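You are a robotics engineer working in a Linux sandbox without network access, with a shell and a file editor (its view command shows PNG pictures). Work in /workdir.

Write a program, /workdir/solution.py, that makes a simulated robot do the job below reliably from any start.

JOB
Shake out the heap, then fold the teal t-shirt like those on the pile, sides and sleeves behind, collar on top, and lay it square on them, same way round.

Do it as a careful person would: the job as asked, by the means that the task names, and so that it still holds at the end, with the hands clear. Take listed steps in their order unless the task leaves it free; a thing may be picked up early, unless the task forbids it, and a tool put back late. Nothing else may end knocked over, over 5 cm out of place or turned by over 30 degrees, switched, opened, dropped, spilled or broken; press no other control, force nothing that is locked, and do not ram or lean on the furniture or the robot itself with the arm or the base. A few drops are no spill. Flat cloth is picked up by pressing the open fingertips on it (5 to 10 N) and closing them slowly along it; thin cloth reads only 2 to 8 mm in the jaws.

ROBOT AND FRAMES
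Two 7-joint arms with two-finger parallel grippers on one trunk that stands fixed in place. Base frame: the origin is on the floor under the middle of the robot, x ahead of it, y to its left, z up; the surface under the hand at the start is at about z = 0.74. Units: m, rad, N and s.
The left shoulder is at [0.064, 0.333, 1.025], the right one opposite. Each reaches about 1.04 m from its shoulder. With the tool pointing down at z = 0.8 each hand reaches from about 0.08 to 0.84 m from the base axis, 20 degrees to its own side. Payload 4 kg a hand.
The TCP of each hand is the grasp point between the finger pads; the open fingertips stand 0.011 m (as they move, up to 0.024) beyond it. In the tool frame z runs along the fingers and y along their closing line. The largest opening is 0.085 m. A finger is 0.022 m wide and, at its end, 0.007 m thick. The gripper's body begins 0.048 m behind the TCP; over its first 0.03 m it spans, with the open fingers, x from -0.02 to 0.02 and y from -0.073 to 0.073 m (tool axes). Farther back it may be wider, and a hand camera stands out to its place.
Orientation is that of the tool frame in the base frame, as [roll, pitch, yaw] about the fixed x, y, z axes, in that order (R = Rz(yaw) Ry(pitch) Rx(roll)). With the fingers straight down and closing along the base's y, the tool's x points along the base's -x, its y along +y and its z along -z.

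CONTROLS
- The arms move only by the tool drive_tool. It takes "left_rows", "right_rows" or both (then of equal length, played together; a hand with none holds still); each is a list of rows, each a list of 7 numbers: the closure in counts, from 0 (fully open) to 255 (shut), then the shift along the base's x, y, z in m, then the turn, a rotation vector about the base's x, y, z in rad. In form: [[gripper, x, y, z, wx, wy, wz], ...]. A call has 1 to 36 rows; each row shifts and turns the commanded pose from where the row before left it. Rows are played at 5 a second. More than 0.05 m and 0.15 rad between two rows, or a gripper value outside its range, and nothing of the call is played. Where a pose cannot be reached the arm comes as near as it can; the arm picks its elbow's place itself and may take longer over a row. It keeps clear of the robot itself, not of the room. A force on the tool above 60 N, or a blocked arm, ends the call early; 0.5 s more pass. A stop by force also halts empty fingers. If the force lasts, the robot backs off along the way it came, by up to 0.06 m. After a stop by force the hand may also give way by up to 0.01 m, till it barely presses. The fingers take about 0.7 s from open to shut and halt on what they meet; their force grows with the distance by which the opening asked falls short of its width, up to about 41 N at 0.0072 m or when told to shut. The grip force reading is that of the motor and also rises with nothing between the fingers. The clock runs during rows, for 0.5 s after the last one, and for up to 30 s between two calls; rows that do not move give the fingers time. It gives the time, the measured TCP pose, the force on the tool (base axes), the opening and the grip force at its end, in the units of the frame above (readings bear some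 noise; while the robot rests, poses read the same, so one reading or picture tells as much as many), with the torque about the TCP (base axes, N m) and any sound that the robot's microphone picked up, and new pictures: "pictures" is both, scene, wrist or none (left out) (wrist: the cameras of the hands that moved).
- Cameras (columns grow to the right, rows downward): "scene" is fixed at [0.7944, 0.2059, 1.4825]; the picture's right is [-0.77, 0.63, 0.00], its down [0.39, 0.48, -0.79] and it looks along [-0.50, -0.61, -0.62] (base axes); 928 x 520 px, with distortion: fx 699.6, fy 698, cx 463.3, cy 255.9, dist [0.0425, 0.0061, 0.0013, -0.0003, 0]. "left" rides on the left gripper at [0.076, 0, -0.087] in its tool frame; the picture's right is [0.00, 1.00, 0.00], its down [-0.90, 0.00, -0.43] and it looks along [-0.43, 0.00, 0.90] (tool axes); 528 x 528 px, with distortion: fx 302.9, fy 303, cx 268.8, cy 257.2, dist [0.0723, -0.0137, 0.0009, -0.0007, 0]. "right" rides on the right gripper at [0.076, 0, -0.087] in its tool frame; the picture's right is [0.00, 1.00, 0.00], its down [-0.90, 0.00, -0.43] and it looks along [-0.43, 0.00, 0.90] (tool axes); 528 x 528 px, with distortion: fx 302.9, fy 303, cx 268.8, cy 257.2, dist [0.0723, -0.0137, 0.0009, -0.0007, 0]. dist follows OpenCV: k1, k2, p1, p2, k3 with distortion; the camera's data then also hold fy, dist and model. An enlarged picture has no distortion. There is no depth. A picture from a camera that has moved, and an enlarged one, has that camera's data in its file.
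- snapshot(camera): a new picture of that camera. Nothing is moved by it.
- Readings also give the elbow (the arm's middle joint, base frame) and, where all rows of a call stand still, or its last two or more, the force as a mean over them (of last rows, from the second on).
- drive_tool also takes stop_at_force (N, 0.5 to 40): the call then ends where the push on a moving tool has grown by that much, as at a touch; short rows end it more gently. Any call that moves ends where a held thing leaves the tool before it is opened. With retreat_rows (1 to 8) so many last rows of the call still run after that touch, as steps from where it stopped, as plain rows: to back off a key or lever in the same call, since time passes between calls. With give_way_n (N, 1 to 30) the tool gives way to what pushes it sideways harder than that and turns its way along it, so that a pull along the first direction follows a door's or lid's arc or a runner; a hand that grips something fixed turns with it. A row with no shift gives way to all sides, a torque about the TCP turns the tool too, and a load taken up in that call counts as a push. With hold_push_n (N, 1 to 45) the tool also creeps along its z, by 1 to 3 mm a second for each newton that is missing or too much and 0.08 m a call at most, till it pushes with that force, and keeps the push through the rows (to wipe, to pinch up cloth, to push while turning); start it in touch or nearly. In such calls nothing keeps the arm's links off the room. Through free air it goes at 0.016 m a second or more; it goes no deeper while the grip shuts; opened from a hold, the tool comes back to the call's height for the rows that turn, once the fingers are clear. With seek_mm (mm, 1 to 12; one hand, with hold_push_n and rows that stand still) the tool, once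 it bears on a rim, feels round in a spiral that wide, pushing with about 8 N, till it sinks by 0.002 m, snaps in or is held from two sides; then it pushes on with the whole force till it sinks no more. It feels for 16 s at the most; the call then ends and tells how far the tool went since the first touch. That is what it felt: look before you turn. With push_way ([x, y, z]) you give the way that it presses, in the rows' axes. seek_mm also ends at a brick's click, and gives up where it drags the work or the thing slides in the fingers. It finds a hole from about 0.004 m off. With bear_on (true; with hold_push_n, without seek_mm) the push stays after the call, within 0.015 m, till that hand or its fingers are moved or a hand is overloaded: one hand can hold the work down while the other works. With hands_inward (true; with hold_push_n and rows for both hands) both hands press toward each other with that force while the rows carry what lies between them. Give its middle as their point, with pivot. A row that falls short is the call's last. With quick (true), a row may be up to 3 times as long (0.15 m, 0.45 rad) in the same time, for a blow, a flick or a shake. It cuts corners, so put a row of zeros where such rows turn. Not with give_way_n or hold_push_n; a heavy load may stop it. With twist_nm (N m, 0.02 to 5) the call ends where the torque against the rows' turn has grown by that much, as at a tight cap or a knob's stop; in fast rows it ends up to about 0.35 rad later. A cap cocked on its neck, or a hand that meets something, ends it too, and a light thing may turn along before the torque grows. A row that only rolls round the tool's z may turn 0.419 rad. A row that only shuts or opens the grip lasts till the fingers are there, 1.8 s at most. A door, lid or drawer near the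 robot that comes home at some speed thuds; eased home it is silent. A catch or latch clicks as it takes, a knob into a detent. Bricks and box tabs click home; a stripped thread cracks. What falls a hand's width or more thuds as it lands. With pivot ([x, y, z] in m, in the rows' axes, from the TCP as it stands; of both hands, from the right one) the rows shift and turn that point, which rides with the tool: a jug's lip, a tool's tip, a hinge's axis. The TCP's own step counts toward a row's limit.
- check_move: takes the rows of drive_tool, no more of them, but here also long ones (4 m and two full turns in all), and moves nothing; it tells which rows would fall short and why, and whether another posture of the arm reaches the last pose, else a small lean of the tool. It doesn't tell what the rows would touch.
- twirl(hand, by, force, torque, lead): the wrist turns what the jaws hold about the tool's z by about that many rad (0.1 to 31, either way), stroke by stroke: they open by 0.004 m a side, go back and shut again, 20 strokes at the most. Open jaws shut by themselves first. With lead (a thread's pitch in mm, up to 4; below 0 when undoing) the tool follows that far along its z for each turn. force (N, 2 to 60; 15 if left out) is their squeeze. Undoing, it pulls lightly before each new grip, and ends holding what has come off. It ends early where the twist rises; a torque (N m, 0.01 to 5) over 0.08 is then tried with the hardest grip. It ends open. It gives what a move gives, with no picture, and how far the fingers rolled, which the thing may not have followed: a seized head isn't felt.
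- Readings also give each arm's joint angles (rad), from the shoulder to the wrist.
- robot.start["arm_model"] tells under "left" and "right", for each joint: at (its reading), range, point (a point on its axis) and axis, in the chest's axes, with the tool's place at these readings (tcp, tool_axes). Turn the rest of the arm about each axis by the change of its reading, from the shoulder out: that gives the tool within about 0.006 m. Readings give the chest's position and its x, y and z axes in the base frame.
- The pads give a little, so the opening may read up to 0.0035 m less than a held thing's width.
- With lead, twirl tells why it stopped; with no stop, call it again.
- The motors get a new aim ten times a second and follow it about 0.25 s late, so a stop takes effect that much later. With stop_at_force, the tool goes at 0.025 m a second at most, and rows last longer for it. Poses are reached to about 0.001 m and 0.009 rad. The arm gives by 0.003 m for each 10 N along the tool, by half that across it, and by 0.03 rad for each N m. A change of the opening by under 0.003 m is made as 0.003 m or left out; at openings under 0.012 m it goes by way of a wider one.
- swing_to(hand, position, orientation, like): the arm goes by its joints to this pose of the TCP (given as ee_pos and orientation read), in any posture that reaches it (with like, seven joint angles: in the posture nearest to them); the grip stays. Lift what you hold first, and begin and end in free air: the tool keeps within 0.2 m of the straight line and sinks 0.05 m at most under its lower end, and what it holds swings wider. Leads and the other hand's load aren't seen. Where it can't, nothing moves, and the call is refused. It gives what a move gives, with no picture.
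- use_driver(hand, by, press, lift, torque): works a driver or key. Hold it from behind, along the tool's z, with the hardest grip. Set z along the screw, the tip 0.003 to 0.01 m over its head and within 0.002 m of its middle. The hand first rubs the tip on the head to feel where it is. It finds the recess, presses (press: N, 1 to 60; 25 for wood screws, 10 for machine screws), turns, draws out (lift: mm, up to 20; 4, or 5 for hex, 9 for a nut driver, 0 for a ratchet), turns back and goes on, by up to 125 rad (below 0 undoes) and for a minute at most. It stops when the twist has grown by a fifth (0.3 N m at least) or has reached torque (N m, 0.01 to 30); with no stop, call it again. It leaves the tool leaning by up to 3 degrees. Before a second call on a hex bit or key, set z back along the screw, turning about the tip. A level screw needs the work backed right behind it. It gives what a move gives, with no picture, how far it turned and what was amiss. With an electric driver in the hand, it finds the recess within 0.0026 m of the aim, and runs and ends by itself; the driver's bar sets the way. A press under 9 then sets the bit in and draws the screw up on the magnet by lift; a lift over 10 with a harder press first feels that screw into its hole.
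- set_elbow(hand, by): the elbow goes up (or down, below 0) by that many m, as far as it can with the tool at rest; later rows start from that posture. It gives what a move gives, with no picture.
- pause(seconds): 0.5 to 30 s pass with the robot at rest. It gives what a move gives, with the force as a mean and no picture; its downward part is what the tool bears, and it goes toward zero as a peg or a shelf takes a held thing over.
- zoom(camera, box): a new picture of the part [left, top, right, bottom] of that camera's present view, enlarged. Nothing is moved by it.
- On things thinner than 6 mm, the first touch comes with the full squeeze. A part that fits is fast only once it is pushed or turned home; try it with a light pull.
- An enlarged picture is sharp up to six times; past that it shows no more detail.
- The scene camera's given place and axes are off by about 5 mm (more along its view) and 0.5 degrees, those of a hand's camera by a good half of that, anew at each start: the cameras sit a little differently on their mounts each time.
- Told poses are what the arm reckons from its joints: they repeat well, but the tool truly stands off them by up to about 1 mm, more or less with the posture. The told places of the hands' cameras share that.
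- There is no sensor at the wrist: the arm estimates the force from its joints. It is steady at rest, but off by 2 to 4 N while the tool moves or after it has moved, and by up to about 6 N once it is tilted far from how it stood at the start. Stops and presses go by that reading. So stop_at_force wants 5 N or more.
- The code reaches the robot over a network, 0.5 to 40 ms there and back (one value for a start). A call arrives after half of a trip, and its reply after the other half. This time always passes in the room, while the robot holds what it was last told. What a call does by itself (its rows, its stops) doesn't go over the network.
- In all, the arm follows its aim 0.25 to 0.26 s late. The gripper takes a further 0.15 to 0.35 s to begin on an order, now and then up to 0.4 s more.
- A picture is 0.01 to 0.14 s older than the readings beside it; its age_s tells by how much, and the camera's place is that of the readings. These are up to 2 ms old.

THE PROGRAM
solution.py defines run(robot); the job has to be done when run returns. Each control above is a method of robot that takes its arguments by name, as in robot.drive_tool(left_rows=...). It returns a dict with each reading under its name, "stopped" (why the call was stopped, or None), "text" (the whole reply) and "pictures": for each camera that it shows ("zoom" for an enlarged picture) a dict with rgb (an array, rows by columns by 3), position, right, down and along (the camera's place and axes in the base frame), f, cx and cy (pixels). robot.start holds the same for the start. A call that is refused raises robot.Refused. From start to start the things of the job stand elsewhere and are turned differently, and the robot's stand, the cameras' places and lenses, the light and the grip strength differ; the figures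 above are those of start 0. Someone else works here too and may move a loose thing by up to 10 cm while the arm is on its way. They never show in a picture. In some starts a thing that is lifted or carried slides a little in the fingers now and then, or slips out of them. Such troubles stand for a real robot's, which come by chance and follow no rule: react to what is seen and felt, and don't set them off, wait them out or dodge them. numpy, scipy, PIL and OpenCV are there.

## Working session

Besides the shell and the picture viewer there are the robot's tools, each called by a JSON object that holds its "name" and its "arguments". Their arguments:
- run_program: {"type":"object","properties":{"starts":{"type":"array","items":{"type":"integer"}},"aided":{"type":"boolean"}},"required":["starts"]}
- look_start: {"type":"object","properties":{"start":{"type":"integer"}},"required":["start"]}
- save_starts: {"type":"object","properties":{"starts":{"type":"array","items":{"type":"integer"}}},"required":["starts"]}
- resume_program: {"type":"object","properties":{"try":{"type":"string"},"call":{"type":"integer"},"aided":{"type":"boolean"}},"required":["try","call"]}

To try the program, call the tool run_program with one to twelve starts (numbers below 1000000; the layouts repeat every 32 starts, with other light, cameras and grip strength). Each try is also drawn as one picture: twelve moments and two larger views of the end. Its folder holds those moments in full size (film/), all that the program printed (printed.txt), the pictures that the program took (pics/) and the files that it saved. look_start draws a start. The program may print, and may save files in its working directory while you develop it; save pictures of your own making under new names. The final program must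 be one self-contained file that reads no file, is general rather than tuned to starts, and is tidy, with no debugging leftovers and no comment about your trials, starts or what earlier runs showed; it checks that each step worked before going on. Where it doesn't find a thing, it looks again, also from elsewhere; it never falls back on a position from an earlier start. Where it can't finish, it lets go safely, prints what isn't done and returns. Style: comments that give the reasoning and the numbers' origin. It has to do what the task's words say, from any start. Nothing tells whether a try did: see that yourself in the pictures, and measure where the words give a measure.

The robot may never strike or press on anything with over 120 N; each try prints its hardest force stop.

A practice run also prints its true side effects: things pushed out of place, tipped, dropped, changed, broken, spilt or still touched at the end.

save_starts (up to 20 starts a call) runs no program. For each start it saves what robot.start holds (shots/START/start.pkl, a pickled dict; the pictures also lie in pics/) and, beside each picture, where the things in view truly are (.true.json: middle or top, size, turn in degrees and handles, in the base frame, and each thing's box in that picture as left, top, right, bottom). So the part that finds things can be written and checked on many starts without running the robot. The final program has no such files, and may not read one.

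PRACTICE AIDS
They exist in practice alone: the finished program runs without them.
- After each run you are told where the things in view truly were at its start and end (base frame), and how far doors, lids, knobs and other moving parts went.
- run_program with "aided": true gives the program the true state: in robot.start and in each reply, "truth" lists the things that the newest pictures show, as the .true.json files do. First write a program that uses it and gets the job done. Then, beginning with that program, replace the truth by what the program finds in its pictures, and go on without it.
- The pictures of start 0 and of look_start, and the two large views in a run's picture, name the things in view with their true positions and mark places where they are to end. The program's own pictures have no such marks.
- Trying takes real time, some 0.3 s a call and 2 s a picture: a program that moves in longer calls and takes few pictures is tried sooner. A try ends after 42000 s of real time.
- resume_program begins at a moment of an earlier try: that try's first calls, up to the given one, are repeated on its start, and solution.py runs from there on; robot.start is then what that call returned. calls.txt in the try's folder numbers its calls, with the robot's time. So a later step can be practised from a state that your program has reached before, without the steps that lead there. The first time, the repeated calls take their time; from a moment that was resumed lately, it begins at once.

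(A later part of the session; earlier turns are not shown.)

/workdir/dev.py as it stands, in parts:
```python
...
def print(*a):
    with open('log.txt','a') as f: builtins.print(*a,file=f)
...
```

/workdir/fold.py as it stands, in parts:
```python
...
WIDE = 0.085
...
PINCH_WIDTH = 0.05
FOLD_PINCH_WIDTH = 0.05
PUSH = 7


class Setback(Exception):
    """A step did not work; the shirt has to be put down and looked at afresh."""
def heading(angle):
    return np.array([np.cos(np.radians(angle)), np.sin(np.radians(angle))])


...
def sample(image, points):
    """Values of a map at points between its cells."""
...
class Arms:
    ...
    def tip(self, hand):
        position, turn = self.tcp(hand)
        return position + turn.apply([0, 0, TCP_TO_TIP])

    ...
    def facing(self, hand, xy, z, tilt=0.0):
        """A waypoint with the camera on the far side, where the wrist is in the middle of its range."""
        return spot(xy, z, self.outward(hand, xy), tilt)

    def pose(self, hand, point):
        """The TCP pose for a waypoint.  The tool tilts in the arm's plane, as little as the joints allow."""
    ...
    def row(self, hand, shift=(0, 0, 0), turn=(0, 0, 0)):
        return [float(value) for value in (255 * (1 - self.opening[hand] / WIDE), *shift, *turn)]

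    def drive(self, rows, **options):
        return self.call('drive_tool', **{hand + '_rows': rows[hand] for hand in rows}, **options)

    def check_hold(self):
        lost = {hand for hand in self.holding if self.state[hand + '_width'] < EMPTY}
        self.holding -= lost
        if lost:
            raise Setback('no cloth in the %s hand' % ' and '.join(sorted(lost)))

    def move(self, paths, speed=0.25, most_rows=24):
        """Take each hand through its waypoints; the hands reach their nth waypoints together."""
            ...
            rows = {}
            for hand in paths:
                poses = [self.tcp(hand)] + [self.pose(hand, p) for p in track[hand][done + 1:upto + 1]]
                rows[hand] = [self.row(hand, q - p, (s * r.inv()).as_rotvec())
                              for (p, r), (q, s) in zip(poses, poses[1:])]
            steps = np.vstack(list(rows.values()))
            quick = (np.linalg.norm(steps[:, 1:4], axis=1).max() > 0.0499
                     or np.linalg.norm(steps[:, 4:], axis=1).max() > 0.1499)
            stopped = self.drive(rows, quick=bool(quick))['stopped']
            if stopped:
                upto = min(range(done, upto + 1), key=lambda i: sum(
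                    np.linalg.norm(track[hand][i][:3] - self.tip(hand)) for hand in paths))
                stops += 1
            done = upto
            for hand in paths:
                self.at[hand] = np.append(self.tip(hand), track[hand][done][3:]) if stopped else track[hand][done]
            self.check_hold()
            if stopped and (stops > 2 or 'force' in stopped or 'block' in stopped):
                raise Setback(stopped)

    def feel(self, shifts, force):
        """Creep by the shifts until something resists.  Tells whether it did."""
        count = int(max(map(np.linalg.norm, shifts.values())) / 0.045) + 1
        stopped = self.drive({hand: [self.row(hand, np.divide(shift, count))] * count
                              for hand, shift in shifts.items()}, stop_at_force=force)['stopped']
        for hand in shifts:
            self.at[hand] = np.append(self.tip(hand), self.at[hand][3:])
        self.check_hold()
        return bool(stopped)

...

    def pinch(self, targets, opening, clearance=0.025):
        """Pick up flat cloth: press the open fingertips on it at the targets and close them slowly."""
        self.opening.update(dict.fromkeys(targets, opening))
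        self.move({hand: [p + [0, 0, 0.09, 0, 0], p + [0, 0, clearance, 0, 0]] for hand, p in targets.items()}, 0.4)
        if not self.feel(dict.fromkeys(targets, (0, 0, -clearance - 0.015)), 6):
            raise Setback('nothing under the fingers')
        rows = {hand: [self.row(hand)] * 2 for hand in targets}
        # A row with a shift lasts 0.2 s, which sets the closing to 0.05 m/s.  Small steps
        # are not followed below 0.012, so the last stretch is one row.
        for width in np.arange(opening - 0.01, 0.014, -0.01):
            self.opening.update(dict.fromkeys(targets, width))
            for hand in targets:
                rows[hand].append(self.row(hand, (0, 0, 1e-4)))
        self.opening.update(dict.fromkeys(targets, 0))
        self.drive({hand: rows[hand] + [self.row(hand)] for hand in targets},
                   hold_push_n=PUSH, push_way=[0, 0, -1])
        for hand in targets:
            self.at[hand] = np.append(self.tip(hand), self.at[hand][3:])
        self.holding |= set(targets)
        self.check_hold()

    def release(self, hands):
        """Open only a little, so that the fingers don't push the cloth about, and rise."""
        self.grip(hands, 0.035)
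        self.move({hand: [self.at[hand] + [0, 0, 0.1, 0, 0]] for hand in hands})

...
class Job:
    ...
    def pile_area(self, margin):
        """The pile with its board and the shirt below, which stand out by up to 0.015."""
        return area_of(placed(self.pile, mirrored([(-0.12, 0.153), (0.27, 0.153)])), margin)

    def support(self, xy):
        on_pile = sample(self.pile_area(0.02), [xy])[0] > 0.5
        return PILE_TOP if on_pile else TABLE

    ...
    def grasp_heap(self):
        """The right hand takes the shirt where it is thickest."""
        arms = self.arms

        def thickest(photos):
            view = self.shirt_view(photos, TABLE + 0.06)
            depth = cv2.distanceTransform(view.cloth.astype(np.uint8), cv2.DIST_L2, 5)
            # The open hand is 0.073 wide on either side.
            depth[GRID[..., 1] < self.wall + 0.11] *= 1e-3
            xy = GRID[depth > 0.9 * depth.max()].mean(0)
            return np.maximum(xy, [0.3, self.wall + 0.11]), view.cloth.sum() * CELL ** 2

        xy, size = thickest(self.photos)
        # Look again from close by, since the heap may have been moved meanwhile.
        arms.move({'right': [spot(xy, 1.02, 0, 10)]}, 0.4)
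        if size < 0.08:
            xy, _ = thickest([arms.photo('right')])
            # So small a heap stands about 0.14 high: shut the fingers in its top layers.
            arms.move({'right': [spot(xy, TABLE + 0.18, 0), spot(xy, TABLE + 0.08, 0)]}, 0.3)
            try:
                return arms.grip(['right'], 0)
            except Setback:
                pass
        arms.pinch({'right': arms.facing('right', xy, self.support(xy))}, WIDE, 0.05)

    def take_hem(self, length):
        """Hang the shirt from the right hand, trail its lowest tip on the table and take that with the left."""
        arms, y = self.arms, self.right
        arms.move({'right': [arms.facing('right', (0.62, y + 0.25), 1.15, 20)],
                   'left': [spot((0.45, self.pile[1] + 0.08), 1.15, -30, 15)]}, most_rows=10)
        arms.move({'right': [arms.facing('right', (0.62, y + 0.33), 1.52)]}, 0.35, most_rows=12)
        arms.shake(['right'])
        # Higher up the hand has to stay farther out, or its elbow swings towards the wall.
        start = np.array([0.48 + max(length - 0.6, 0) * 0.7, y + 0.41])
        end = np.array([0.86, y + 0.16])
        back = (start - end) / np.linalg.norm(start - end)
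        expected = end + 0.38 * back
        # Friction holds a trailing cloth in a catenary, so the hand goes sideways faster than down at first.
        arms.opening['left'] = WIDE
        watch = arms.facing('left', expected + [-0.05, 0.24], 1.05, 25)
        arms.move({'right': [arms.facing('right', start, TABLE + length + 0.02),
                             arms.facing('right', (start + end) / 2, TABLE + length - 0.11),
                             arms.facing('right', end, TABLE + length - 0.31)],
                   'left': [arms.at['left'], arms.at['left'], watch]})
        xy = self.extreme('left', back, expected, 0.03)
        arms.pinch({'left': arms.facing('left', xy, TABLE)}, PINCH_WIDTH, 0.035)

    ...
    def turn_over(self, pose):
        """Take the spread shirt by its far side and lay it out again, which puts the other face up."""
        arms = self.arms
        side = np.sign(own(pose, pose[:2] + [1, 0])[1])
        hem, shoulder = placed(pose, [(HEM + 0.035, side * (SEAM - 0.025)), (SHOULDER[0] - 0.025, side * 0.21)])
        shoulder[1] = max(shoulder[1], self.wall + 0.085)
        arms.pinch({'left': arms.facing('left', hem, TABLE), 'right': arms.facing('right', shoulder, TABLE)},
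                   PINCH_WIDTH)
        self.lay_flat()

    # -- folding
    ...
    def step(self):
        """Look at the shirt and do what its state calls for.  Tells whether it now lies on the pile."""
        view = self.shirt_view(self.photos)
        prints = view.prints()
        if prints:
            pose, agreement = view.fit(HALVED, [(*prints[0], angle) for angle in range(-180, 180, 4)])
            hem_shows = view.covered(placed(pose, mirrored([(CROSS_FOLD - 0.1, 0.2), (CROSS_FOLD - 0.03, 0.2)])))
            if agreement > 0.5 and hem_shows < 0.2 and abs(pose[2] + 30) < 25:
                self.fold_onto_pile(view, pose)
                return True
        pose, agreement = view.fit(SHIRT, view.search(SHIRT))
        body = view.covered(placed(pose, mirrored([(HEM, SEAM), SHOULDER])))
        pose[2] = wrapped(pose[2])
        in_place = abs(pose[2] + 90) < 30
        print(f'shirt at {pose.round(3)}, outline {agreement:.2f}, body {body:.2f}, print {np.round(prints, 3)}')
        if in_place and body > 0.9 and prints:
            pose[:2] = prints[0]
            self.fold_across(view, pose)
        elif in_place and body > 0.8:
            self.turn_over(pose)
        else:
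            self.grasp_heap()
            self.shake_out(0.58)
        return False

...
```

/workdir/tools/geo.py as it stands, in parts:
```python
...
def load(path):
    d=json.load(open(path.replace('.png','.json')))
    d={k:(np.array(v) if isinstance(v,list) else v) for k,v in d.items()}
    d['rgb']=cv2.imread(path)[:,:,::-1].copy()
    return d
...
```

{"name": "run_program", "arguments": {"starts": [0,1,10,5,9,19], "aided": true}}

```text
start 0: the program ran to its end; ended at 58 s after 31 calls; force stops 0; side effects: none; picture: runs/010_start0/film.png
truly, at the start (base frame, m): teal t-shirt middle [0.63, -0.384, 0.786], its own corners (two of the hem, then the upper outer ends) [[0.527, -0.354, 0.742], [0.561, -0.368, 0.741], [0.539, -0.436, 0.77], [0.537, -0.422, 0.744]], the middle of its top edge [0.69, -0.398, 0.819], 13% lying open; folded teal t-shirt middle [0.44, 0.113, 0.775], turned -101.0 degrees; folded teal t-shirt middle [0.454, 0.104, 0.755], turned -103.0 degrees; stock board middle [0.448, 0.108, 0.743], turned -102.0 degrees
truly, at the end (base frame, m): teal t-shirt middle [0.63, -0.384, 0.786], its own corners (two of the hem, then the upper outer ends) [[0.527, -0.354, 0.742], [0.561, -0.368, 0.741], [0.539, -0.436, 0.77], [0.537, -0.422, 0.744]], the middle of its top edge [0.69, -0.398, 0.819], 13% lying open; folded teal t-shirt middle [0.454, 0.104, 0.755], turned -103.0 degrees; stock board middle [0.448, 0.108, 0.743], turned -102.0 degrees; folded teal t-shirt middle [0.44, 0.113, 0.775], turned -101.0 degrees

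start 1: the program ran to its end; ended at 56 s after 31 calls; force stops 0; side effects: none; picture: runs/010_start1/film.png
truly, at the start (base frame, m): teal t-shirt middle [0.611, -0.505, 0.786], its own corners (two of the hem, then the upper outer ends) [[0.504, -0.505, 0.742], [0.541, -0.509, 0.741], [0.539, -0.58, 0.77], [0.533, -0.567, 0.744]], the middle of its top edge [0.674, -0.501, 0.818], 13% lying open; folded teal t-shirt middle [0.444, 0.057, 0.775], turned -89.0 degrees; folded teal t-shirt middle [0.462, 0.05, 0.755], turned -92.0 degrees; stock board middle [0.452, 0.053, 0.743], turned -90.0 degrees
truly, at the end (base frame, m): teal t-shirt middle [0.611, -0.505, 0.786], its own corners (two of the hem, then the upper outer ends) [[0.504, -0.505, 0.742], [0.541, -0.509, 0.741], [0.539, -0.58, 0.77], [0.533, -0.567, 0.744]], the middle of its top edge [0.674, -0.501, 0.818], 13% lying open; folded teal t-shirt middle [0.462, 0.05, 0.755], turned -92.0 degrees; folded teal t-shirt middle [0.444, 0.057, 0.775], turned -89.0 degrees; stock board middle [0.452, 0.053, 0.743], turned -90.0 degrees

start 10: the program ran to its end; ended at 57 s after 31 calls; force stops 0; side effects: none; picture: runs/010_start10/film.png
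truly, at the start (base frame, m): teal t-shirt middle [0.691, -0.271, 0.786], its own corners (two of the hem, then the upper outer ends) [[0.609, -0.2, 0.742], [0.634, -0.227, 0.741], [0.586, -0.279, 0.77], [0.591, -0.266, 0.744]], the middle of its top edge [0.74, -0.309, 0.819], 12% lying open
truly, at the end (base frame, m): teal t-shirt middle [0.691, -0.271, 0.786], its own corners (two of the hem, then the upper outer ends) [[0.609, -0.2, 0.742], [0.634, -0.227, 0.741], [0.586, -0.279, 0.77], [0.591, -0.266, 0.744]], the middle of its top edge [0.74, -0.309, 0.819], 12% lying open; folded teal t-shirt middle [0.561, 0.291, 0.755], turned -94.0 degrees; folded teal t-shirt middle [0.544, 0.301, 0.775], turned -92.0 degrees; stock board middle [0.552, 0.297, 0.743], turned -93.0 degrees

start 5: the program ran to its end; ended at 57 s after 31 calls; force stops 0; side effects: none; picture: runs/010_start5/film.png
truly, at the start (base frame, m): teal t-shirt middle [0.639, -0.448, 0.786], its own corners (two of the hem, then the upper outer ends) [[0.542, -0.402, 0.742], [0.573, -0.421, 0.741], [0.54, -0.484, 0.77], [0.541, -0.47, 0.744]], the middle of its top edge [0.696, -0.473, 0.819], 13% lying open; folded teal t-shirt middle [0.473, 0.203, 0.775], turned -89.0 degrees; folded teal t-shirt middle [0.491, 0.196, 0.755], turned -92.0 degrees; stock board middle [0.481, 0.198, 0.743], turned -90.0 degrees
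truly, at the end (base frame, m): teal t-shirt middle [0.639, -0.448, 0.786], its own corners (two of the hem, then the upper outer ends) [[0.542, -0.402, 0.742], [0.573, -0.421, 0.741], [0.54, -0.484, 0.77], [0.541, -0.47, 0.744]], the middle of its top edge [0.696, -0.473, 0.819], 13% lying open; folded teal t-shirt middle [0.491, 0.196, 0.755], turned -92.0 degrees; folded teal t-shirt middle [0.473, 0.203, 0.775], turned -89.0 degrees; stock board middle [0.481, 0.198, 0.743], turned -90.0 degrees

start 9: the program ran to its end; ended at 64 s after 31 calls; force stops 0; side effects: none; picture: runs/010_start9/film.png
truly, at the start (base frame, m): teal t-shirt middle [0.582, -0.271, 0.786], its own corners (two of the hem, then the upper outer ends) [[0.476, -0.255, 0.742], [0.511, -0.264, 0.741], [0.499, -0.334, 0.77], [0.495, -0.32, 0.744]], the middle of its top edge [0.644, -0.277, 0.819], 12% lying open
truly, at the end (base frame, m): teal t-shirt middle [0.582, -0.271, 0.786], its own corners (two of the hem, then the upper outer ends) [[0.476, -0.255, 0.742], [0.511, -0.264, 0.741], [0.499, -0.334, 0.77], [0.495, -0.32, 0.744]], the middle of its top edge [0.644, -0.277, 0.819], 12% lying open; folded teal t-shirt middle [0.444, 0.337, 0.755], turned -87.0 degrees; folded teal t-shirt middle [0.428, 0.338, 0.775], turned -85.0 degrees; stock board middle [0.436, 0.335, 0.743], turned -86.0 degrees

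start 19: the program ran to its end; ended at 60 s after 31 calls; force stops 0; side effects: none; picture: runs/010_start19/film.png
truly, at the start (base frame, m): teal t-shirt middle [0.559, -0.269, 0.786], its own corners (two of the hem, then the upper outer ends) [[0.452, -0.255, 0.742], [0.488, -0.264, 0.741], [0.477, -0.334, 0.77], [0.473, -0.321, 0.744]], the middle of its top edge [0.621, -0.274, 0.818], 12% lying open; folded teal t-shirt middle [0.445, 0.224, 0.775], turned -96.0 degrees; folded teal t-shirt middle [0.46, 0.21, 0.755], turned -99.0 degrees; stock board middle [0.452, 0.219, 0.743], turned -98.0 degrees
truly, at the end (base frame, m): teal t-shirt middle [0.559, -0.269, 0.786], its own corners (two of the hem, then the upper outer ends) [[0.452, -0.255, 0.742], [0.488, -0.264, 0.741], [0.477, -0.334, 0.77], [0.473, -0.321, 0.744]], the middle of its top edge [0.621, -0.274, 0.818], 12% lying open; folded teal t-shirt middle [0.46, 0.21, 0.755], turned -99.0 degrees; folded teal t-shirt middle [0.445, 0.224, 0.775], turned -96.0 degrees; stock board middle [0.452, 0.219, 0.743], turned -98.0 degrees
```

```bash
cd /workdir; python - <<'EOF'
import pickle,numpy as np,glob
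for d in sorted(glob.glob('runs/010*')):
    L=pickle.load(open(d+'/log.pkl','rb')); t=0; print(d)
    for n,k,r,w in L:
        if r is None or 'time' not in r: continue
        dt=r['time']-t; t=r['time']
        if n=='drive_tool' and not w.startswith(('move','unpark')):
            rows=k.get('left_rows',k.get('right_rows'))
            print('  %-6s %s n=%d g=%3.0f push=%s way=%s dt=%.1f'%(w,''.join(h[0] for h in('left','right') if h+'_rows' in k),len(rows),rows[-1][0],k.get('hold_push_n'),'push_way' in k,dt),[ (r[h+'_ee_pos'][2],r[h+'_width'],r[h+'_contact_force'][2]) for h in('left','right')],(r['stopped'] or '')[:70])
EOF
```

```text
runs/010_start0
  feel   lr n=1 g=105 push=None way=False dt=1.5 [(0.7632, 0.0504, -0.5), (0.7609, 0.0504, 1.2)] stopped in row 1 (right hand): the force on the tool changed by as muc
         lr n=1 g=255 push=7 way=True dt=1.7 [(0.7661, 0.0, 6.9), (0.7639, 0.0, 7.9)] 
  feel   lr n=1 g=105 push=None way=False dt=1.2 [(0.7633, 0.0495, -0.2), (0.7658, 0.0504, -0.9)] stopped in row 1 (left hand): the force on the tool changed by as much
         l n=1 g=255 push=7 way=False dt=1.7 [(0.766, 0.0, 5.9), (0.7658, 0.0504, -0.7)] 
         r n=1 g=255 push=7 way=False dt=1.5 [(0.766, 0.0, 5.9), (0.766, 0.0, -0.9)] 
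  feel   lr n=1 g=105 push=None way=False dt=1.4 [(0.7635, 0.0504, 0.2), (0.7654, 0.0504, 0.6)] stopped in row 1 (left hand): the force on the tool changed by as much
         lr n=1 g=255 push=7 way=False dt=2.1 [(0.7661, 0.0, 6.1), (0.764, 0.0, 7.9)] 
  feel   lr n=1 g=105 push=None way=False dt=1.3 [(0.7634, 0.0501, 1.0), (0.7641, 0.0501, -0.5)] stopped in row 1 (left hand): the force on the tool changed by as much
         lr n=1 g=105 push=7 way=True dt=0.7 [(0.7633, 0.0501, 2.9), (0.7616, 0.0501, -0.1)] 
         lr n=1 g=255 push=None way=False dt=1.7 [(0.7661, 0.0, 5.1), (0.7639, 0.0, 7.7)] 
  feel   lr n=1 g=105 push=None way=False dt=1.3 [(0.7633, 0.0504, -1.0), (0.765, 0.0501, 0.0)] stopped in row 1 (left hand): the force on the tool changed by as much
         lr n=3 g=105 push=None way=False dt=1.1 [(0.7633, 0.0504, 1.2), (0.7629, 0.0501, 0.1)] 
         lr n=6 g=255 push=None way=False dt=2.7 [(0.7662, 0.0, 2.2), (0.7664, 0.0, -0.7)] 
  feel   lr n=1 g=  0 push=None way=False dt=1.9 [(0.7539, 0.0852, 0.1), (0.7541, 0.0852, -0.1)] stopped in row 1 (left hand): the force on the tool changed by as much
         lr n=3 g=  0 push=None way=False dt=1.1 [(0.7538, 0.0852, 2.2), (0.7514, 0.0852, 0.5)] 
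         lr n=10 g=255 push=None way=False dt=3.8 [(0.7661, 0.0, 0.9), (0.7653, 0.0, -0.9)] 
  feel   lr n=1 g=  0 push=None way=False dt=1.9 [(0.754, 0.0852, -0.5), (0.7536, 0.0852, 0.0)] stopped in row 1 (left hand): the force on the tool changed by as much
         lr n=1 g=255 push=7 way=True dt=2.0 [(0.7661, 0.0, 0.5), (0.7644, 0.0147, 0.5)] stopped in row 1 (right hand): the held thing left the tool; the comma
runs/010_start1
  feel   lr n=1 g=105 push=None way=False dt=1.4 [(0.7636, 0.0504, 2.8), (0.7623, 0.0504, 0.3)] stopped in row 1 (left hand): the force on the tool changed by as much
         l n=1 g=255 push=7 way=False dt=1.6 [(0.7662, 0.0, 4.6), (0.7624, 0.0504, 0.3)] 
         r n=1 g=255 push=7 way=False dt=1.7 [(0.7662, 0.0, 4.5), (0.7634, 0.0, 8.3)] 
  feel   lr n=1 g=105 push=None way=False dt=1.4 [(0.7636, 0.05, 3.7), (0.7631, 0.0504, 0.9)] stopped in row 1 (left hand): the force on the tool changed by as much
         lr n=1 g=255 push=7 way=False dt=1.9 [(0.7662, 0.0, 6.0), (0.7635, 0.0, 7.2)] 
  feel   lr n=1 g=105 push=None way=False dt=1.2 [(0.7636, 0.05, 3.1), (0.7662, 0.05, -0.2)] stopped in row 1 (left hand): the force on the tool changed by as much
         lr n=1 g=105 push=7 way=True dt=0.7 [(0.7635, 0.05, 4.7), (0.7639, 0.05, -0.1)] 
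         lr n=1 g=255 push=None way=False dt=1.5 [(0.766, 0.0, 6.8), (0.764, 0.0, 0.1)] 
  feel   lr n=1 g=105 push=None way=False dt=1.3 [(0.7637, 0.05, 1.9), (0.7668, 0.0496, 0.0)] stopped in row 1 (left hand): the force on the tool changed by as much
         lr n=3 g=105 push=None way=False dt=1.1 [(0.7636, 0.05, 3.7), (0.7649, 0.0496, 0.2)] 
         lr n=6 g=255 push=None way=False dt=2.8 [(0.7661, 0.0, 2.5), (0.7685, 0.0, -0.3)] 
  feel   lr n=1 g=  0 push=None way=False dt=1.8 [(0.7548, 0.0853, 3.3), (0.7551, 0.0853, 0.1)] stopped in row 1 (left hand): the force on the tool changed by as much
         lr n=3 g=  0 push=None way=False dt=1.1 [(0.7547, 0.0853, 5.4), (0.7532, 0.0853, -0.1)] 
         lr n=10 g=255 push=None way=False dt=3.5 [(0.7662, 0.0, 2.2), (0.7666, 0.0, -0.3)] 
  feel   lr n=1 g=  0 push=None way=False dt=1.8 [(0.755, 0.0853, 3.1), (0.7557, 0.0853, 0.9)] stopped in row 1 (left hand): the force on the tool changed by as much
         lr n=1 g=255 push=7 way=True dt=2.4 [(0.766, 0.0, 1.3), (0.7635, 0.0, -0.7)] stopped in row 1 (right hand): the held thing left the tool; the comma
  feel   lr n=1 g=105 push=None way=False dt=1.4 [(0.7636, 0.0504, 1.9), (0.765, 0.05, -0.2)] stopped in row 1 (left hand): the force on the tool changed by as much
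         lr n=1 g=255 push=7 way=True dt=1.5 [(0.7662, 0.0, 5.1), (0.7637, 0.0, 1.5)] 
runs/010_start10
  feel   lr n=1 g=105 push=None way=False dt=1.5 [(0.7625, 0.0504, -0.2), (0.7611, 0.0499, 0.5)] stopped in row 1 (right hand): the force on the tool changed by as muc
         lr n=1 g=105 push=7 way=True dt=0.8 [(0.7624, 0.0504, 2.3), (0.761, 0.0509, 5.3)] 
         lr n=1 g=255 push=None way=False dt=1.5 [(0.7656, 0.0, 2.5), (0.7644, 0.0, 0.8)] stopped in row 1 (right hand): the held thing left the tool; the comma
  feel   lr n=1 g=105 push=None way=False dt=1.7 [(0.7627, 0.0496, -0.9), (0.7612, 0.0504, 1.5)] stopped in row 1 (left hand): the force on the tool changed by as much
         lr n=3 g=105 push=None way=False dt=1.1 [(0.7626, 0.0499, 0.6), (0.7611, 0.0504, 4.1)] 
         lr n=6 g=255 push=None way=False dt=3.3 [(0.7656, 0.0, 1.6), (0.7638, 0.0, 5.3)] 
  feel   lr n=1 g=  0 push=None way=False dt=1.9 [(0.7526, 0.0851, 0.7), (0.7512, 0.0851, 1.6)] stopped in row 1 (right hand): the force on the tool changed by as muc
         lr n=3 g=  0 push=None way=False dt=1.2 [(0.7526, 0.0851, 2.1), (0.7511, 0.0851, 4.3)] 
         lr n=10 g=255 push=None way=False dt=1.8 [(0.7645, 0.0352, 0.5), (0.7631, 0.0355, 3.1)] stopped in row 5 (right hand): the held thing left the tool; the comma
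  feel   lr n=1 g=  0 push=None way=False dt=2.0 [(0.7526, 0.0851, -0.1), (0.7512, 0.0851, 2.6)] stopped in row 1 (right hand): the force on the tool changed by as muc
         lr n=1 g=255 push=7 way=True dt=2.0 [(0.7661, 0.016, 0.6), (0.762, 0.0461, 6.4)] stopped in row 1 (left hand): the held thing left the tool; the comman
  feel   lr n=1 g=105 push=None way=False dt=1.4 [(0.7639, 0.0504, -3.1), (0.7611, 0.0504, 1.4)] stopped in row 1 (right hand): the force on the tool changed by as muc
         lr n=1 g=255 push=7 way=True dt=1.7 [(0.7654, 0.0, 5.0), (0.7642, 0.0, 6.3)] 
  feel   lr n=1 g=105 push=None way=False dt=1.3 [(0.7624, 0.0499, 0.0), (0.7621, 0.0496, 0.8)] stopped in row 1 (left hand): the force on the tool changed by as much
         l n=1 g=255 push=7 way=False dt=2.0 [(0.7653, 0.0, 7.0), (0.7623, 0.0496, 0.9)] 
         r n=1 g=255 push=7 way=False dt=1.7 [(0.7653, 0.0, 7.1), (0.7639, 0.0, 6.7)] 
  feel   lr n=1 g=105 push=None way=False dt=1.5 [(0.7627, 0.0504, -1.5), (0.7615, 0.0499, 1.5)] stopped in row 1 (left hand): the force on the tool changed by as much
         lr n=1 g=255 push=7 way=False dt=1.7 [(0.7656, 0.0, 5.6), (0.7641, 0.0, 7.1)] 
runs/010_start19
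  feel   lr n=1 g=  0 push=None way=False dt=1.8 [(0.7536, 0.0852, 2.3), (0.7525, 0.0852, -1.3)] stopped in row 1 (left hand): the force on the tool changed by as much
         lr n=3 g=  0 push=None way=False dt=1.1 [(0.7536, 0.0852, 4.4), (0.7517, 0.0852, -1.2)] 
         lr n=10 g=255 push=None way=False dt=3.8 [(0.7663, 0.0, 0.9), (0.7645, 0.0, 0.5)] 
  feel   lr n=1 g=  0 push=None way=False dt=1.8 [(0.7536, 0.0852, 3.2), (0.7542, 0.0852, -0.4)] stopped in row 1 (left hand): the force on the tool changed by as much
         lr n=1 g=255 push=7 way=True dt=2.5 [(0.766, 0.0, 6.5), (0.7636, 0.0, 8.3)] 
  feel   lr n=1 g=105 push=None way=False dt=1.1 [(0.7632, 0.05, 2.1), (0.7672, 0.0496, -0.5)] stopped in row 1 (left hand): the force on the tool changed by as much
         lr n=1 g=255 push=7 way=True dt=2.2 [(0.7662, 0.0, 7.4), (0.7636, 0.0, 7.8)] 
  feel   lr n=1 g=105 push=None way=False dt=1.1 [(0.7635, 0.0496, 0.8), (0.7663, 0.05, -0.7)] stopped in row 1 (left hand): the force on the tool changed by as much
         l n=1 g=255 push=7 way=False dt=1.9 [(0.7661, 0.0, 6.3), (0.7665, 0.05, -0.7)] 
         r n=1 g=255 push=7 way=False dt=1.7 [(0.7661, 0.0, 6.4), (0.7646, 0.0, 0.0)] 
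  feel   lr n=1 g=105 push=None way=False dt=1.3 [(0.7634, 0.05, -0.5), (0.7671, 0.05, 1.2)] stopped in row 1 (left hand): the force on the tool changed by as much
         lr n=1 g=255 push=7 way=False dt=1.9 [(0.7662, 0.0, 6.2), (0.7638, 0.0, 5.5)] 
  feel   lr n=1 g=105 push=None way=False dt=1.2 [(0.7634, 0.05, 0.5), (0.7661, 0.0504, -0.8)] stopped in row 1 (left hand): the force on the tool changed by as much
         lr n=1 g=105 push=7 way=True dt=0.7 [(0.7634, 0.05, 3.3), (0.7625, 0.0504, 0.9)] 
         lr n=1 g=255 push=None way=False dt=2.3 [(0.7664, 0.0, 5.0), (0.7637, 0.0, 3.3)] 
  feel   lr n=1 g=105 push=None way=False dt=1.4 [(0.7633, 0.05, 1.8), (0.7649, 0.0504, 0.8)] stopped in row 1 (left hand): the force on the tool changed by as much
         lr n=3 g=105 push=None way=False dt=1.1 [(0.7633, 0.0504, 3.7), (0.7629, 0.0504, 1.0)] 
         lr n=6 g=255 push=None way=False dt=2.7 [(0.7663, 0.0, 2.3), (0.7673, 0.0, -0.6)] 
runs/010_start5
  feel   lr n=1 g=  0 push=None way=False dt=1.9 [(0.7538, 0.0852, 2.0), (0.751, 0.0852, 1.5)] stopped in row 1 (left hand): the force on the tool changed by as much
         lr n=3 g=  0 push=None way=False dt=1.1 [(0.7537, 0.0852, 3.5), (0.751, 0.0852, 5.9)] 
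         lr n=10 g=255 push=None way=False dt=4.6 [(0.7663, 0.0, 3.3), (0.7641, 0.0, 3.0)] 
  feel   lr n=1 g=  0 push=None way=False dt=2.0 [(0.7538, 0.0852, 0.4), (0.751, 0.0852, 2.5)] stopped in row 1 (right hand): the force on the tool changed by as muc
         lr n=1 g=255 push=7 way=True dt=2.9 [(0.7664, 0.0, 8.1), (0.764, 0.0, 5.6)] 
  feel   lr n=1 g=105 push=None way=False dt=1.2 [(0.7634, 0.05, 0.6), (0.7649, 0.0496, 1.1)] stopped in row 1 (left hand): the force on the tool changed by as much
         lr n=1 g=255 push=7 way=True dt=1.9 [(0.7662, 0.0, 6.3), (0.764, 0.0, 8.2)] 
  feel   lr n=1 g=105 push=None way=False dt=1.2 [(0.7635, 0.0496, 1.5), (0.7664, 0.05, -0.5)] stopped in row 1 (left hand): the force on the tool changed by as much
         l n=1 g=255 push=7 way=False dt=1.3 [(0.7663, 0.0, 4.8), (0.7666, 0.05, -0.3)] 
         r n=1 g=255 push=7 way=False dt=1.5 [(0.7663, 0.0, 4.7), (0.7656, 0.0, -0.4)] 
  feel   lr n=1 g=105 push=None way=False dt=1.3 [(0.7635, 0.05, 0.9), (0.7655, 0.0503, 0.4)] stopped in row 1 (left hand): the force on the tool changed by as much
         lr n=1 g=255 push=7 way=False dt=1.8 [(0.7663, 0.0, 7.2), (0.7639, 0.0, 2.2)] 
  feel   lr n=1 g=105 push=None way=False dt=1.3 [(0.7634, 0.05, 1.0), (0.7654, 0.05, 1.4)] stopped in row 1 (left hand): the force on the tool changed by as much
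         lr n=1 g=105 push=7 way=True dt=0.8 [(0.7634, 0.05, 3.2), (0.7631, 0.05, 1.6)] 
         lr n=1 g=255 push=None way=False dt=2.1 [(0.7664, 0.0, 5.7), (0.764, 0.0, 4.0)] 
  feel   lr n=1 g=105 push=None way=False dt=1.2 [(0.7634, 0.05, -0.8), (0.7687, 0.0503, 0.7)] stopped in row 1 (left hand): the force on the tool changed by as much
         lr n=3 g=105 push=None way=False dt=1.1 [(0.7633, 0.05, 1.3), (0.7666, 0.0503, 1.1)] 
         lr n=6 g=255 push=None way=False dt=2.9 [(0.7663, 0.0, 3.4), (0.7703, 0.0, 1.1)] 
runs/010_start9
  feel   lr n=1 g=105 push=None way=False dt=1.6 [(0.7618, 0.0504, 2.9), (0.7611, 0.0499, 2.5)] stopped in row 1 (left hand): the force on the tool changed by as much
         lr n=1 g=255 push=7 way=False dt=1.9 [(0.7649, 0.0, 7.3), (0.7642, 0.0, 6.1)] 
  feel   lr n=1 g=105 push=None way=False dt=1.3 [(0.7617, 0.0504, 2.4), (0.7629, 0.0504, 1.5)] stopped in row 1 (left hand): the force on the tool changed by as much
         lr n=1 g=105 push=7 way=True dt=0.7 [(0.7616, 0.0504, 4.6), (0.7613, 0.0504, 2.3)] 
         lr n=1 g=255 push=None way=False dt=1.9 [(0.7647, 0.0, 6.9), (0.7642, 0.0, 3.5)] 
  feel   lr n=1 g=105 push=None way=False dt=1.4 [(0.7618, 0.0504, 2.3), (0.7613, 0.0504, 2.7)] stopped in row 1 (left hand): the force on the tool changed by as much
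         lr n=3 g=105 push=None way=False dt=1.1 [(0.7617, 0.0504, 4.3), (0.7611, 0.0508, 5.0)] 
         lr n=6 g=255 push=None way=False dt=7.5 [(0.7648, 0.0, 5.2), (0.7639, 0.0, 3.2)] 
  feel   lr n=1 g=  0 push=None way=False dt=1.8 [(0.752, 0.0851, 2.8), (0.7523, 0.0849, 0.2)] stopped in row 1 (left hand): the force on the tool changed by as much
         lr n=3 g=  0 push=None way=False dt=1.1 [(0.7519, 0.0851, 4.4), (0.7509, 0.0851, 2.1)] 
         lr n=10 g=255 push=None way=False dt=4.5 [(0.7648, 0.0, 3.5), (0.7644, 0.0, 0.2)] 
  feel   lr n=1 g=  0 push=None way=False dt=1.9 [(0.7516, 0.0851, 1.5), (0.7516, 0.0851, 2.2)] stopped in row 1 (left hand): the force on the tool changed by as much
         lr n=1 g=255 push=7 way=True dt=1.8 [(0.7617, 0.052, 4.5), (0.7642, 0.0, -0.4)] stopped in row 1 (right hand): the held thing left the tool; the comma
  feel   lr n=1 g=105 push=None way=False dt=1.5 [(0.7621, 0.0499, 0.3), (0.7613, 0.0499, 1.8)] stopped in row 1 (right hand): the force on the tool changed by as muc
         lr n=1 g=255 push=7 way=True dt=1.3 [(0.7648, 0.0, 4.3), (0.764, 0.0, 5.9)] 
  feel   lr n=1 g=105 push=None way=False dt=1.4 [(0.7615, 0.0504, -1.4), (0.7613, 0.0499, 2.3)] stopped in row 1 (right hand): the force on the tool changed by as muc
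         l n=1 g=255 push=7 way=False dt=1.9 [(0.7646, 0.0, 7.1), (0.7613, 0.0499, 1.8)] 
         r n=1 g=255 push=7 way=False dt=1.5 [(0.7646, 0.0, 7.3), (0.764, 0.0, 6.6)] 
```

```bash
cd /workdir
python - <<'EOF'
import re
s=open('fold.py').read()
a=s.index("            stopped = self.drive(rows, quick=bool(quick))['stopped']")
b=s.index("    def feel(self")
s=s[:a]+'''            stopped = self.drive(rows, quick=bool(quick))['stopped']
            misses = [sum(np.linalg.norm(track[hand][i][:3] - self.tip(hand)) for hand in paths)
                      for i in range(done + 1, upto + 1)]
            # A row that can't be reached also ends a call, without counting as a stop.
            stopped = stopped or misses[-1] > 0.03 and 'a hand fell short of its aim'
            done = done + 1 + int(np.argmin(misses)) if stopped else upto
            stops += bool(stopped)
            for hand in paths:
                self.at[hand] = np.append(self.tip(hand), track[hand][done][3:]) if stopped else track[hand][done]
            self.check_hold()
            if stopped and (stops > 3 or 'force' in stopped or 'block' in stopped):
                raise Setback(stopped)

'''+s[b:]
a=s.index("    def pinch(self")
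b=s.index("    def release(self")
s=s[:a]+'''    def press(self, hands, rows):
        return self.drive({hand: [self.row(hand)] * rows for hand in hands}, hold_push_n=PUSH, push_way=[0, 0, -1])

    def pinch(self, targets, opening, clearance=0.015):
        """Pick up flat cloth: press the open fingertips on it at the targets and close them along it."""
        self.opening.update(dict.fromkeys(targets, opening))
        self.move({hand: [p + [0, 0, 0.09, 0, 0], p + [0, 0, clearance, 0, 0]] for hand, p in targets.items()}, 0.4)
        # The hands creep down by 0.003 a row, and go no deeper while they shut.
        rows = int(clearance / 0.003) + 1
        for _ in range(6):
            self.press(targets, rows)
            rows = 3
            if min(self.state[hand + '_contact_force'][2] for hand in targets) < PUSH - 3:
                continue
            for width in CLOSING:
                self.opening.update({hand: min(width, self.opening[hand]) for hand in targets})
                stopped = self.press(targets, 1)['stopped']
                if stopped:
                    break
            if not stopped:
                break
            # Fingers that stick and slip read as a dropped thing; press again from where they stand.
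            self.opening.update({hand: self.state[hand + '_width'] for hand in targets
                                 if self.state[hand + '_width'] > 0.012})
        for hand in targets:
            self.at[hand] = np.append(self.tip(hand), self.at[hand][3:])
        if any(self.opening[hand] for hand in targets):
            raise Setback('the fingers found nothing to press on')
        self.holding |= set(targets)
        self.check_hold()

'''+s[b:]
s=s.replace("PUSH = 7\n","PUSH = 7\nCLOSING = (0,)\n")
s=s.replace("return [float(value) for value in (255 * (1 - self.opening[hand] / WIDE), *shift, *turn)]","return [float(value) for value in (255 * max(1 - self.opening[hand] / WIDE, 0), *shift, *turn)]")
s=s.replace("PINCH_WIDTH, 0.035)","PINCH_WIDTH, 0.025)")
s=s.replace("arms.pinch({'right': arms.facing('right', xy, self.support(xy))}, WIDE, 0.05)","arms.pinch({'right': arms.facing('right', xy, self.support(xy))}, PINCH_WIDTH, 0.04)")
s=s.replace("""        shoulder[1] = max(shoulder[1], self.wall + 0.085)
""","""        shoulder[1] = max(shoulder[1], self.wall + 0.085)
        # Both fingers need the table under them, not the pile's edge.
        while sample(self.pile_area(0.04), [hem])[0] > 0:
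            hem = hem + 0.01 * heading(pose[2])
""")
s=s.replace("if in_place and body > 0.9 and prints:","if in_place and body > 0.85 and prints:")
open('fold.py','w').write(s)
EOF
cd sim; time python tryit.py steps=4 0 1 2 5 9 10 16 19 23 27 29 31 2>&1 | cut -c1-200
```

```text
< truncated: earlier output is in /tmp/bash_jobs.1000/3f9847b1f100/stdout >
back: the shirt is not in view
shirt at [ 1.084 -0.826 30.   ], outline 0.00, body 0.00, print []
  take_hem calls 98-102 t=170 cpu=252 r[0.07 0.24]±0.11
setback: the shirt is not in view
not done: the shirt could not be folded onto the pile
call 9: left q2 =0.03
call 10: left q2 =-0.01
call 11: left q2 =-0.01
call 12: left q2 =-0.01
call 55: left q2 =0.03
call 56: left q2 =-0.01
call 57: left q2 =-0.01
call 58: left q2 =-0.01
call 81: left q2 =0.01
call 82: left q2 =-0.01
call 83: left q2 =-0.01
call 84: left q2 =-0.01
call 98: left q2 =0.01
call 99: left q2 =-0.01
call 100: left q2 =-0.01
call 101: left q2 =-0.01
== 9 W-0.50 pile [0.43 0.26 0.05] t=137 box [-0.185 -0.172 -0.025] [0.188 0.133 0.029]
shirt at [ 0.662 -0.129  8.807], outline 0.92, body 1.00, print [[ 0.66  -0.131]]
  take_hem calls 9-16 t=31 cpu=196 l[-0.21  0.02]±0.01 r[0.02 0.48]±0.02
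  take_sleeve calls 17-25 t=47 cpu=210 l[-0.21  0.02]±0.01 r[0.3 0.5]±0.02
  spread calls 26-30 t=58 cpu=218 l[-0.21  0.02]±0.01 r[0.3 0.5]±0.02
  take_shoulder calls 31-37 t=67 cpu=222 l[-0.21  0.02]±0.01 r[-0.21  0.54]±0.01
  spread calls 38-42 t=78 cpu=229 l[-0.21  0.02]±0.01 r[-0.21  0.54]±0.01
shirt at [  0.484  -0.159 -90.854], outline 0.64, body 0.99, print []
  spread calls 51-55 t=97 cpu=239 l[0.22 0.04]±0.01 r[0.21 0.53]±0.01
shirt at [  0.48   -0.157 -91.009], outline 0.57, body 0.99, print [[ 0.484 -0.16 ]]
  fold_across calls 61-68 t=116 cpu=250 
  fold_onto_pile calls 72-80 t=135 cpu=265 
call 9: left q2 =0.01
call 10: left q2 =-0.02
call 11: left q2 =-0.02
call 12: left q2 =-0.02
call 66: right upper wall =0.009
call 66: right fore wall =0.006
call 75: left cam right wrist =0.021
call 75: left q2 =-0.01
call 77: left q2 =-0.17
call 77: left cam right wrist =0.023
call 78: left q2 =-0.24
== 16 W-0.50 pile [ 0.5   0.18 -0.12] t=118 box [-0.197 -0.172 -0.041] [0.145 0.192 0.036]
shirt at [ 0.657 -0.135  1.419], outline 0.73, body 1.00, print [[ 0.657 -0.139]]
  take_hem calls 12-19 t=32 cpu=280 l[0.15 0.01]±0.02 r[-0.07  0.47]±0.02
  take_sleeve calls 20-28 t=49 cpu=294 l[0.15 0.01]±0.02 r[-0.21  0.54]±0.01
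  spread calls 29-33 t=60 cpu=302 l[0.15 0.01]±0.02 r[-0.21  0.54]±0.01
  take_shoulder calls 34-40 t=68 cpu=307 l[0.15 0.01]±0.02 r[0.31 0.47]±0.01
  spread calls 41-45 t=79 cpu=315 l[0.15 0.01]±0.02 r[0.31 0.47]±0.01
shirt at [  0.57   -0.171 -69.946], outline 0.54, body 0.97, print [[ 0.569 -0.178]]
  fold_across calls 51-58 t=97 cpu=326 
  fold_onto_pile calls 62-70 t=116 cpu=340 
call 12: left q2 =0.02
call 13: left q2 =-0.01
call 14: left q2 =-0.01
call 15: left q2 =-0.01
call 65: left q2 =-0.03
call 67: left q2 =0.00
call 67: left cam right wrist =0.023
call 68: left q2 =-0.04
== 19 W-0.49 pile [ 0.44  0.22 -0.1 ] t=137 box [-0.181 -0.167 -0.018] [0.184 0.147 0.028]
shirt at [ 0.659 -0.131 -1.568], outline 0.90, body 1.00, print []
  take_hem calls 9-16 t=31 cpu=355 l[-0.2   0.02]±0.01 r[-0.03  0.48]±0.02
  take_sleeve calls 17-25 t=47 cpu=370 l[-0.2   0.02]±0.01 r[0.24 0.53]±0.03
  spread calls 26-30 t=58 cpu=380 l[-0.2   0.02]±0.01 r[0.24 0.53]±0.03
  take_shoulder calls 31-37 t=67 cpu=388 l[-0.2   0.02]±0.01 r[-0.3   0.47]±0.02
  spread calls 38-42 t=78 cpu=396 l[-0.2   0.02]±0.01 r[-0.3   0.47]±0.02
shirt at [  0.55   -0.185 -77.927], outline 0.76, body 0.98, print []
  spread calls 51-55 t=97 cpu=407 l[0.21 0.06]±0.01 r[0.21 0.55]±0.01
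shirt at [  0.479  -0.176 -90.506], outline 0.66, body 0.98, print [[ 0.478 -0.176]]
  fold_across calls 61-68 t=116 cpu=419 
  fold_onto_pile calls 72-80 t=135 cpu=433 
call 9: left q2 =0.02
call 10: left q2 =-0.02
call 11: left q2 =-0.02
call 12: left q2 =-0.02
call 64: right upper wall =0.009
call 66: right upper wall =0.008
call 66: right fore wall =0.010
call 75: left q2 =0.01
call 77: left q2 =-0.16
call 78: left q2 =-0.16
== 23 W-0.49 pile [0.43 0.27 0.05] t=138 box [-0.161 -0.627 -0.041] [ 0.349 -0.046  0.018]
shirt at [ 0.657 -0.123  4.237], outline 0.94, body 1.00, print []
  
Still running in the background as job /tmp/bash_jobs.1000/3f9847b1f100 (pid 4751).
```

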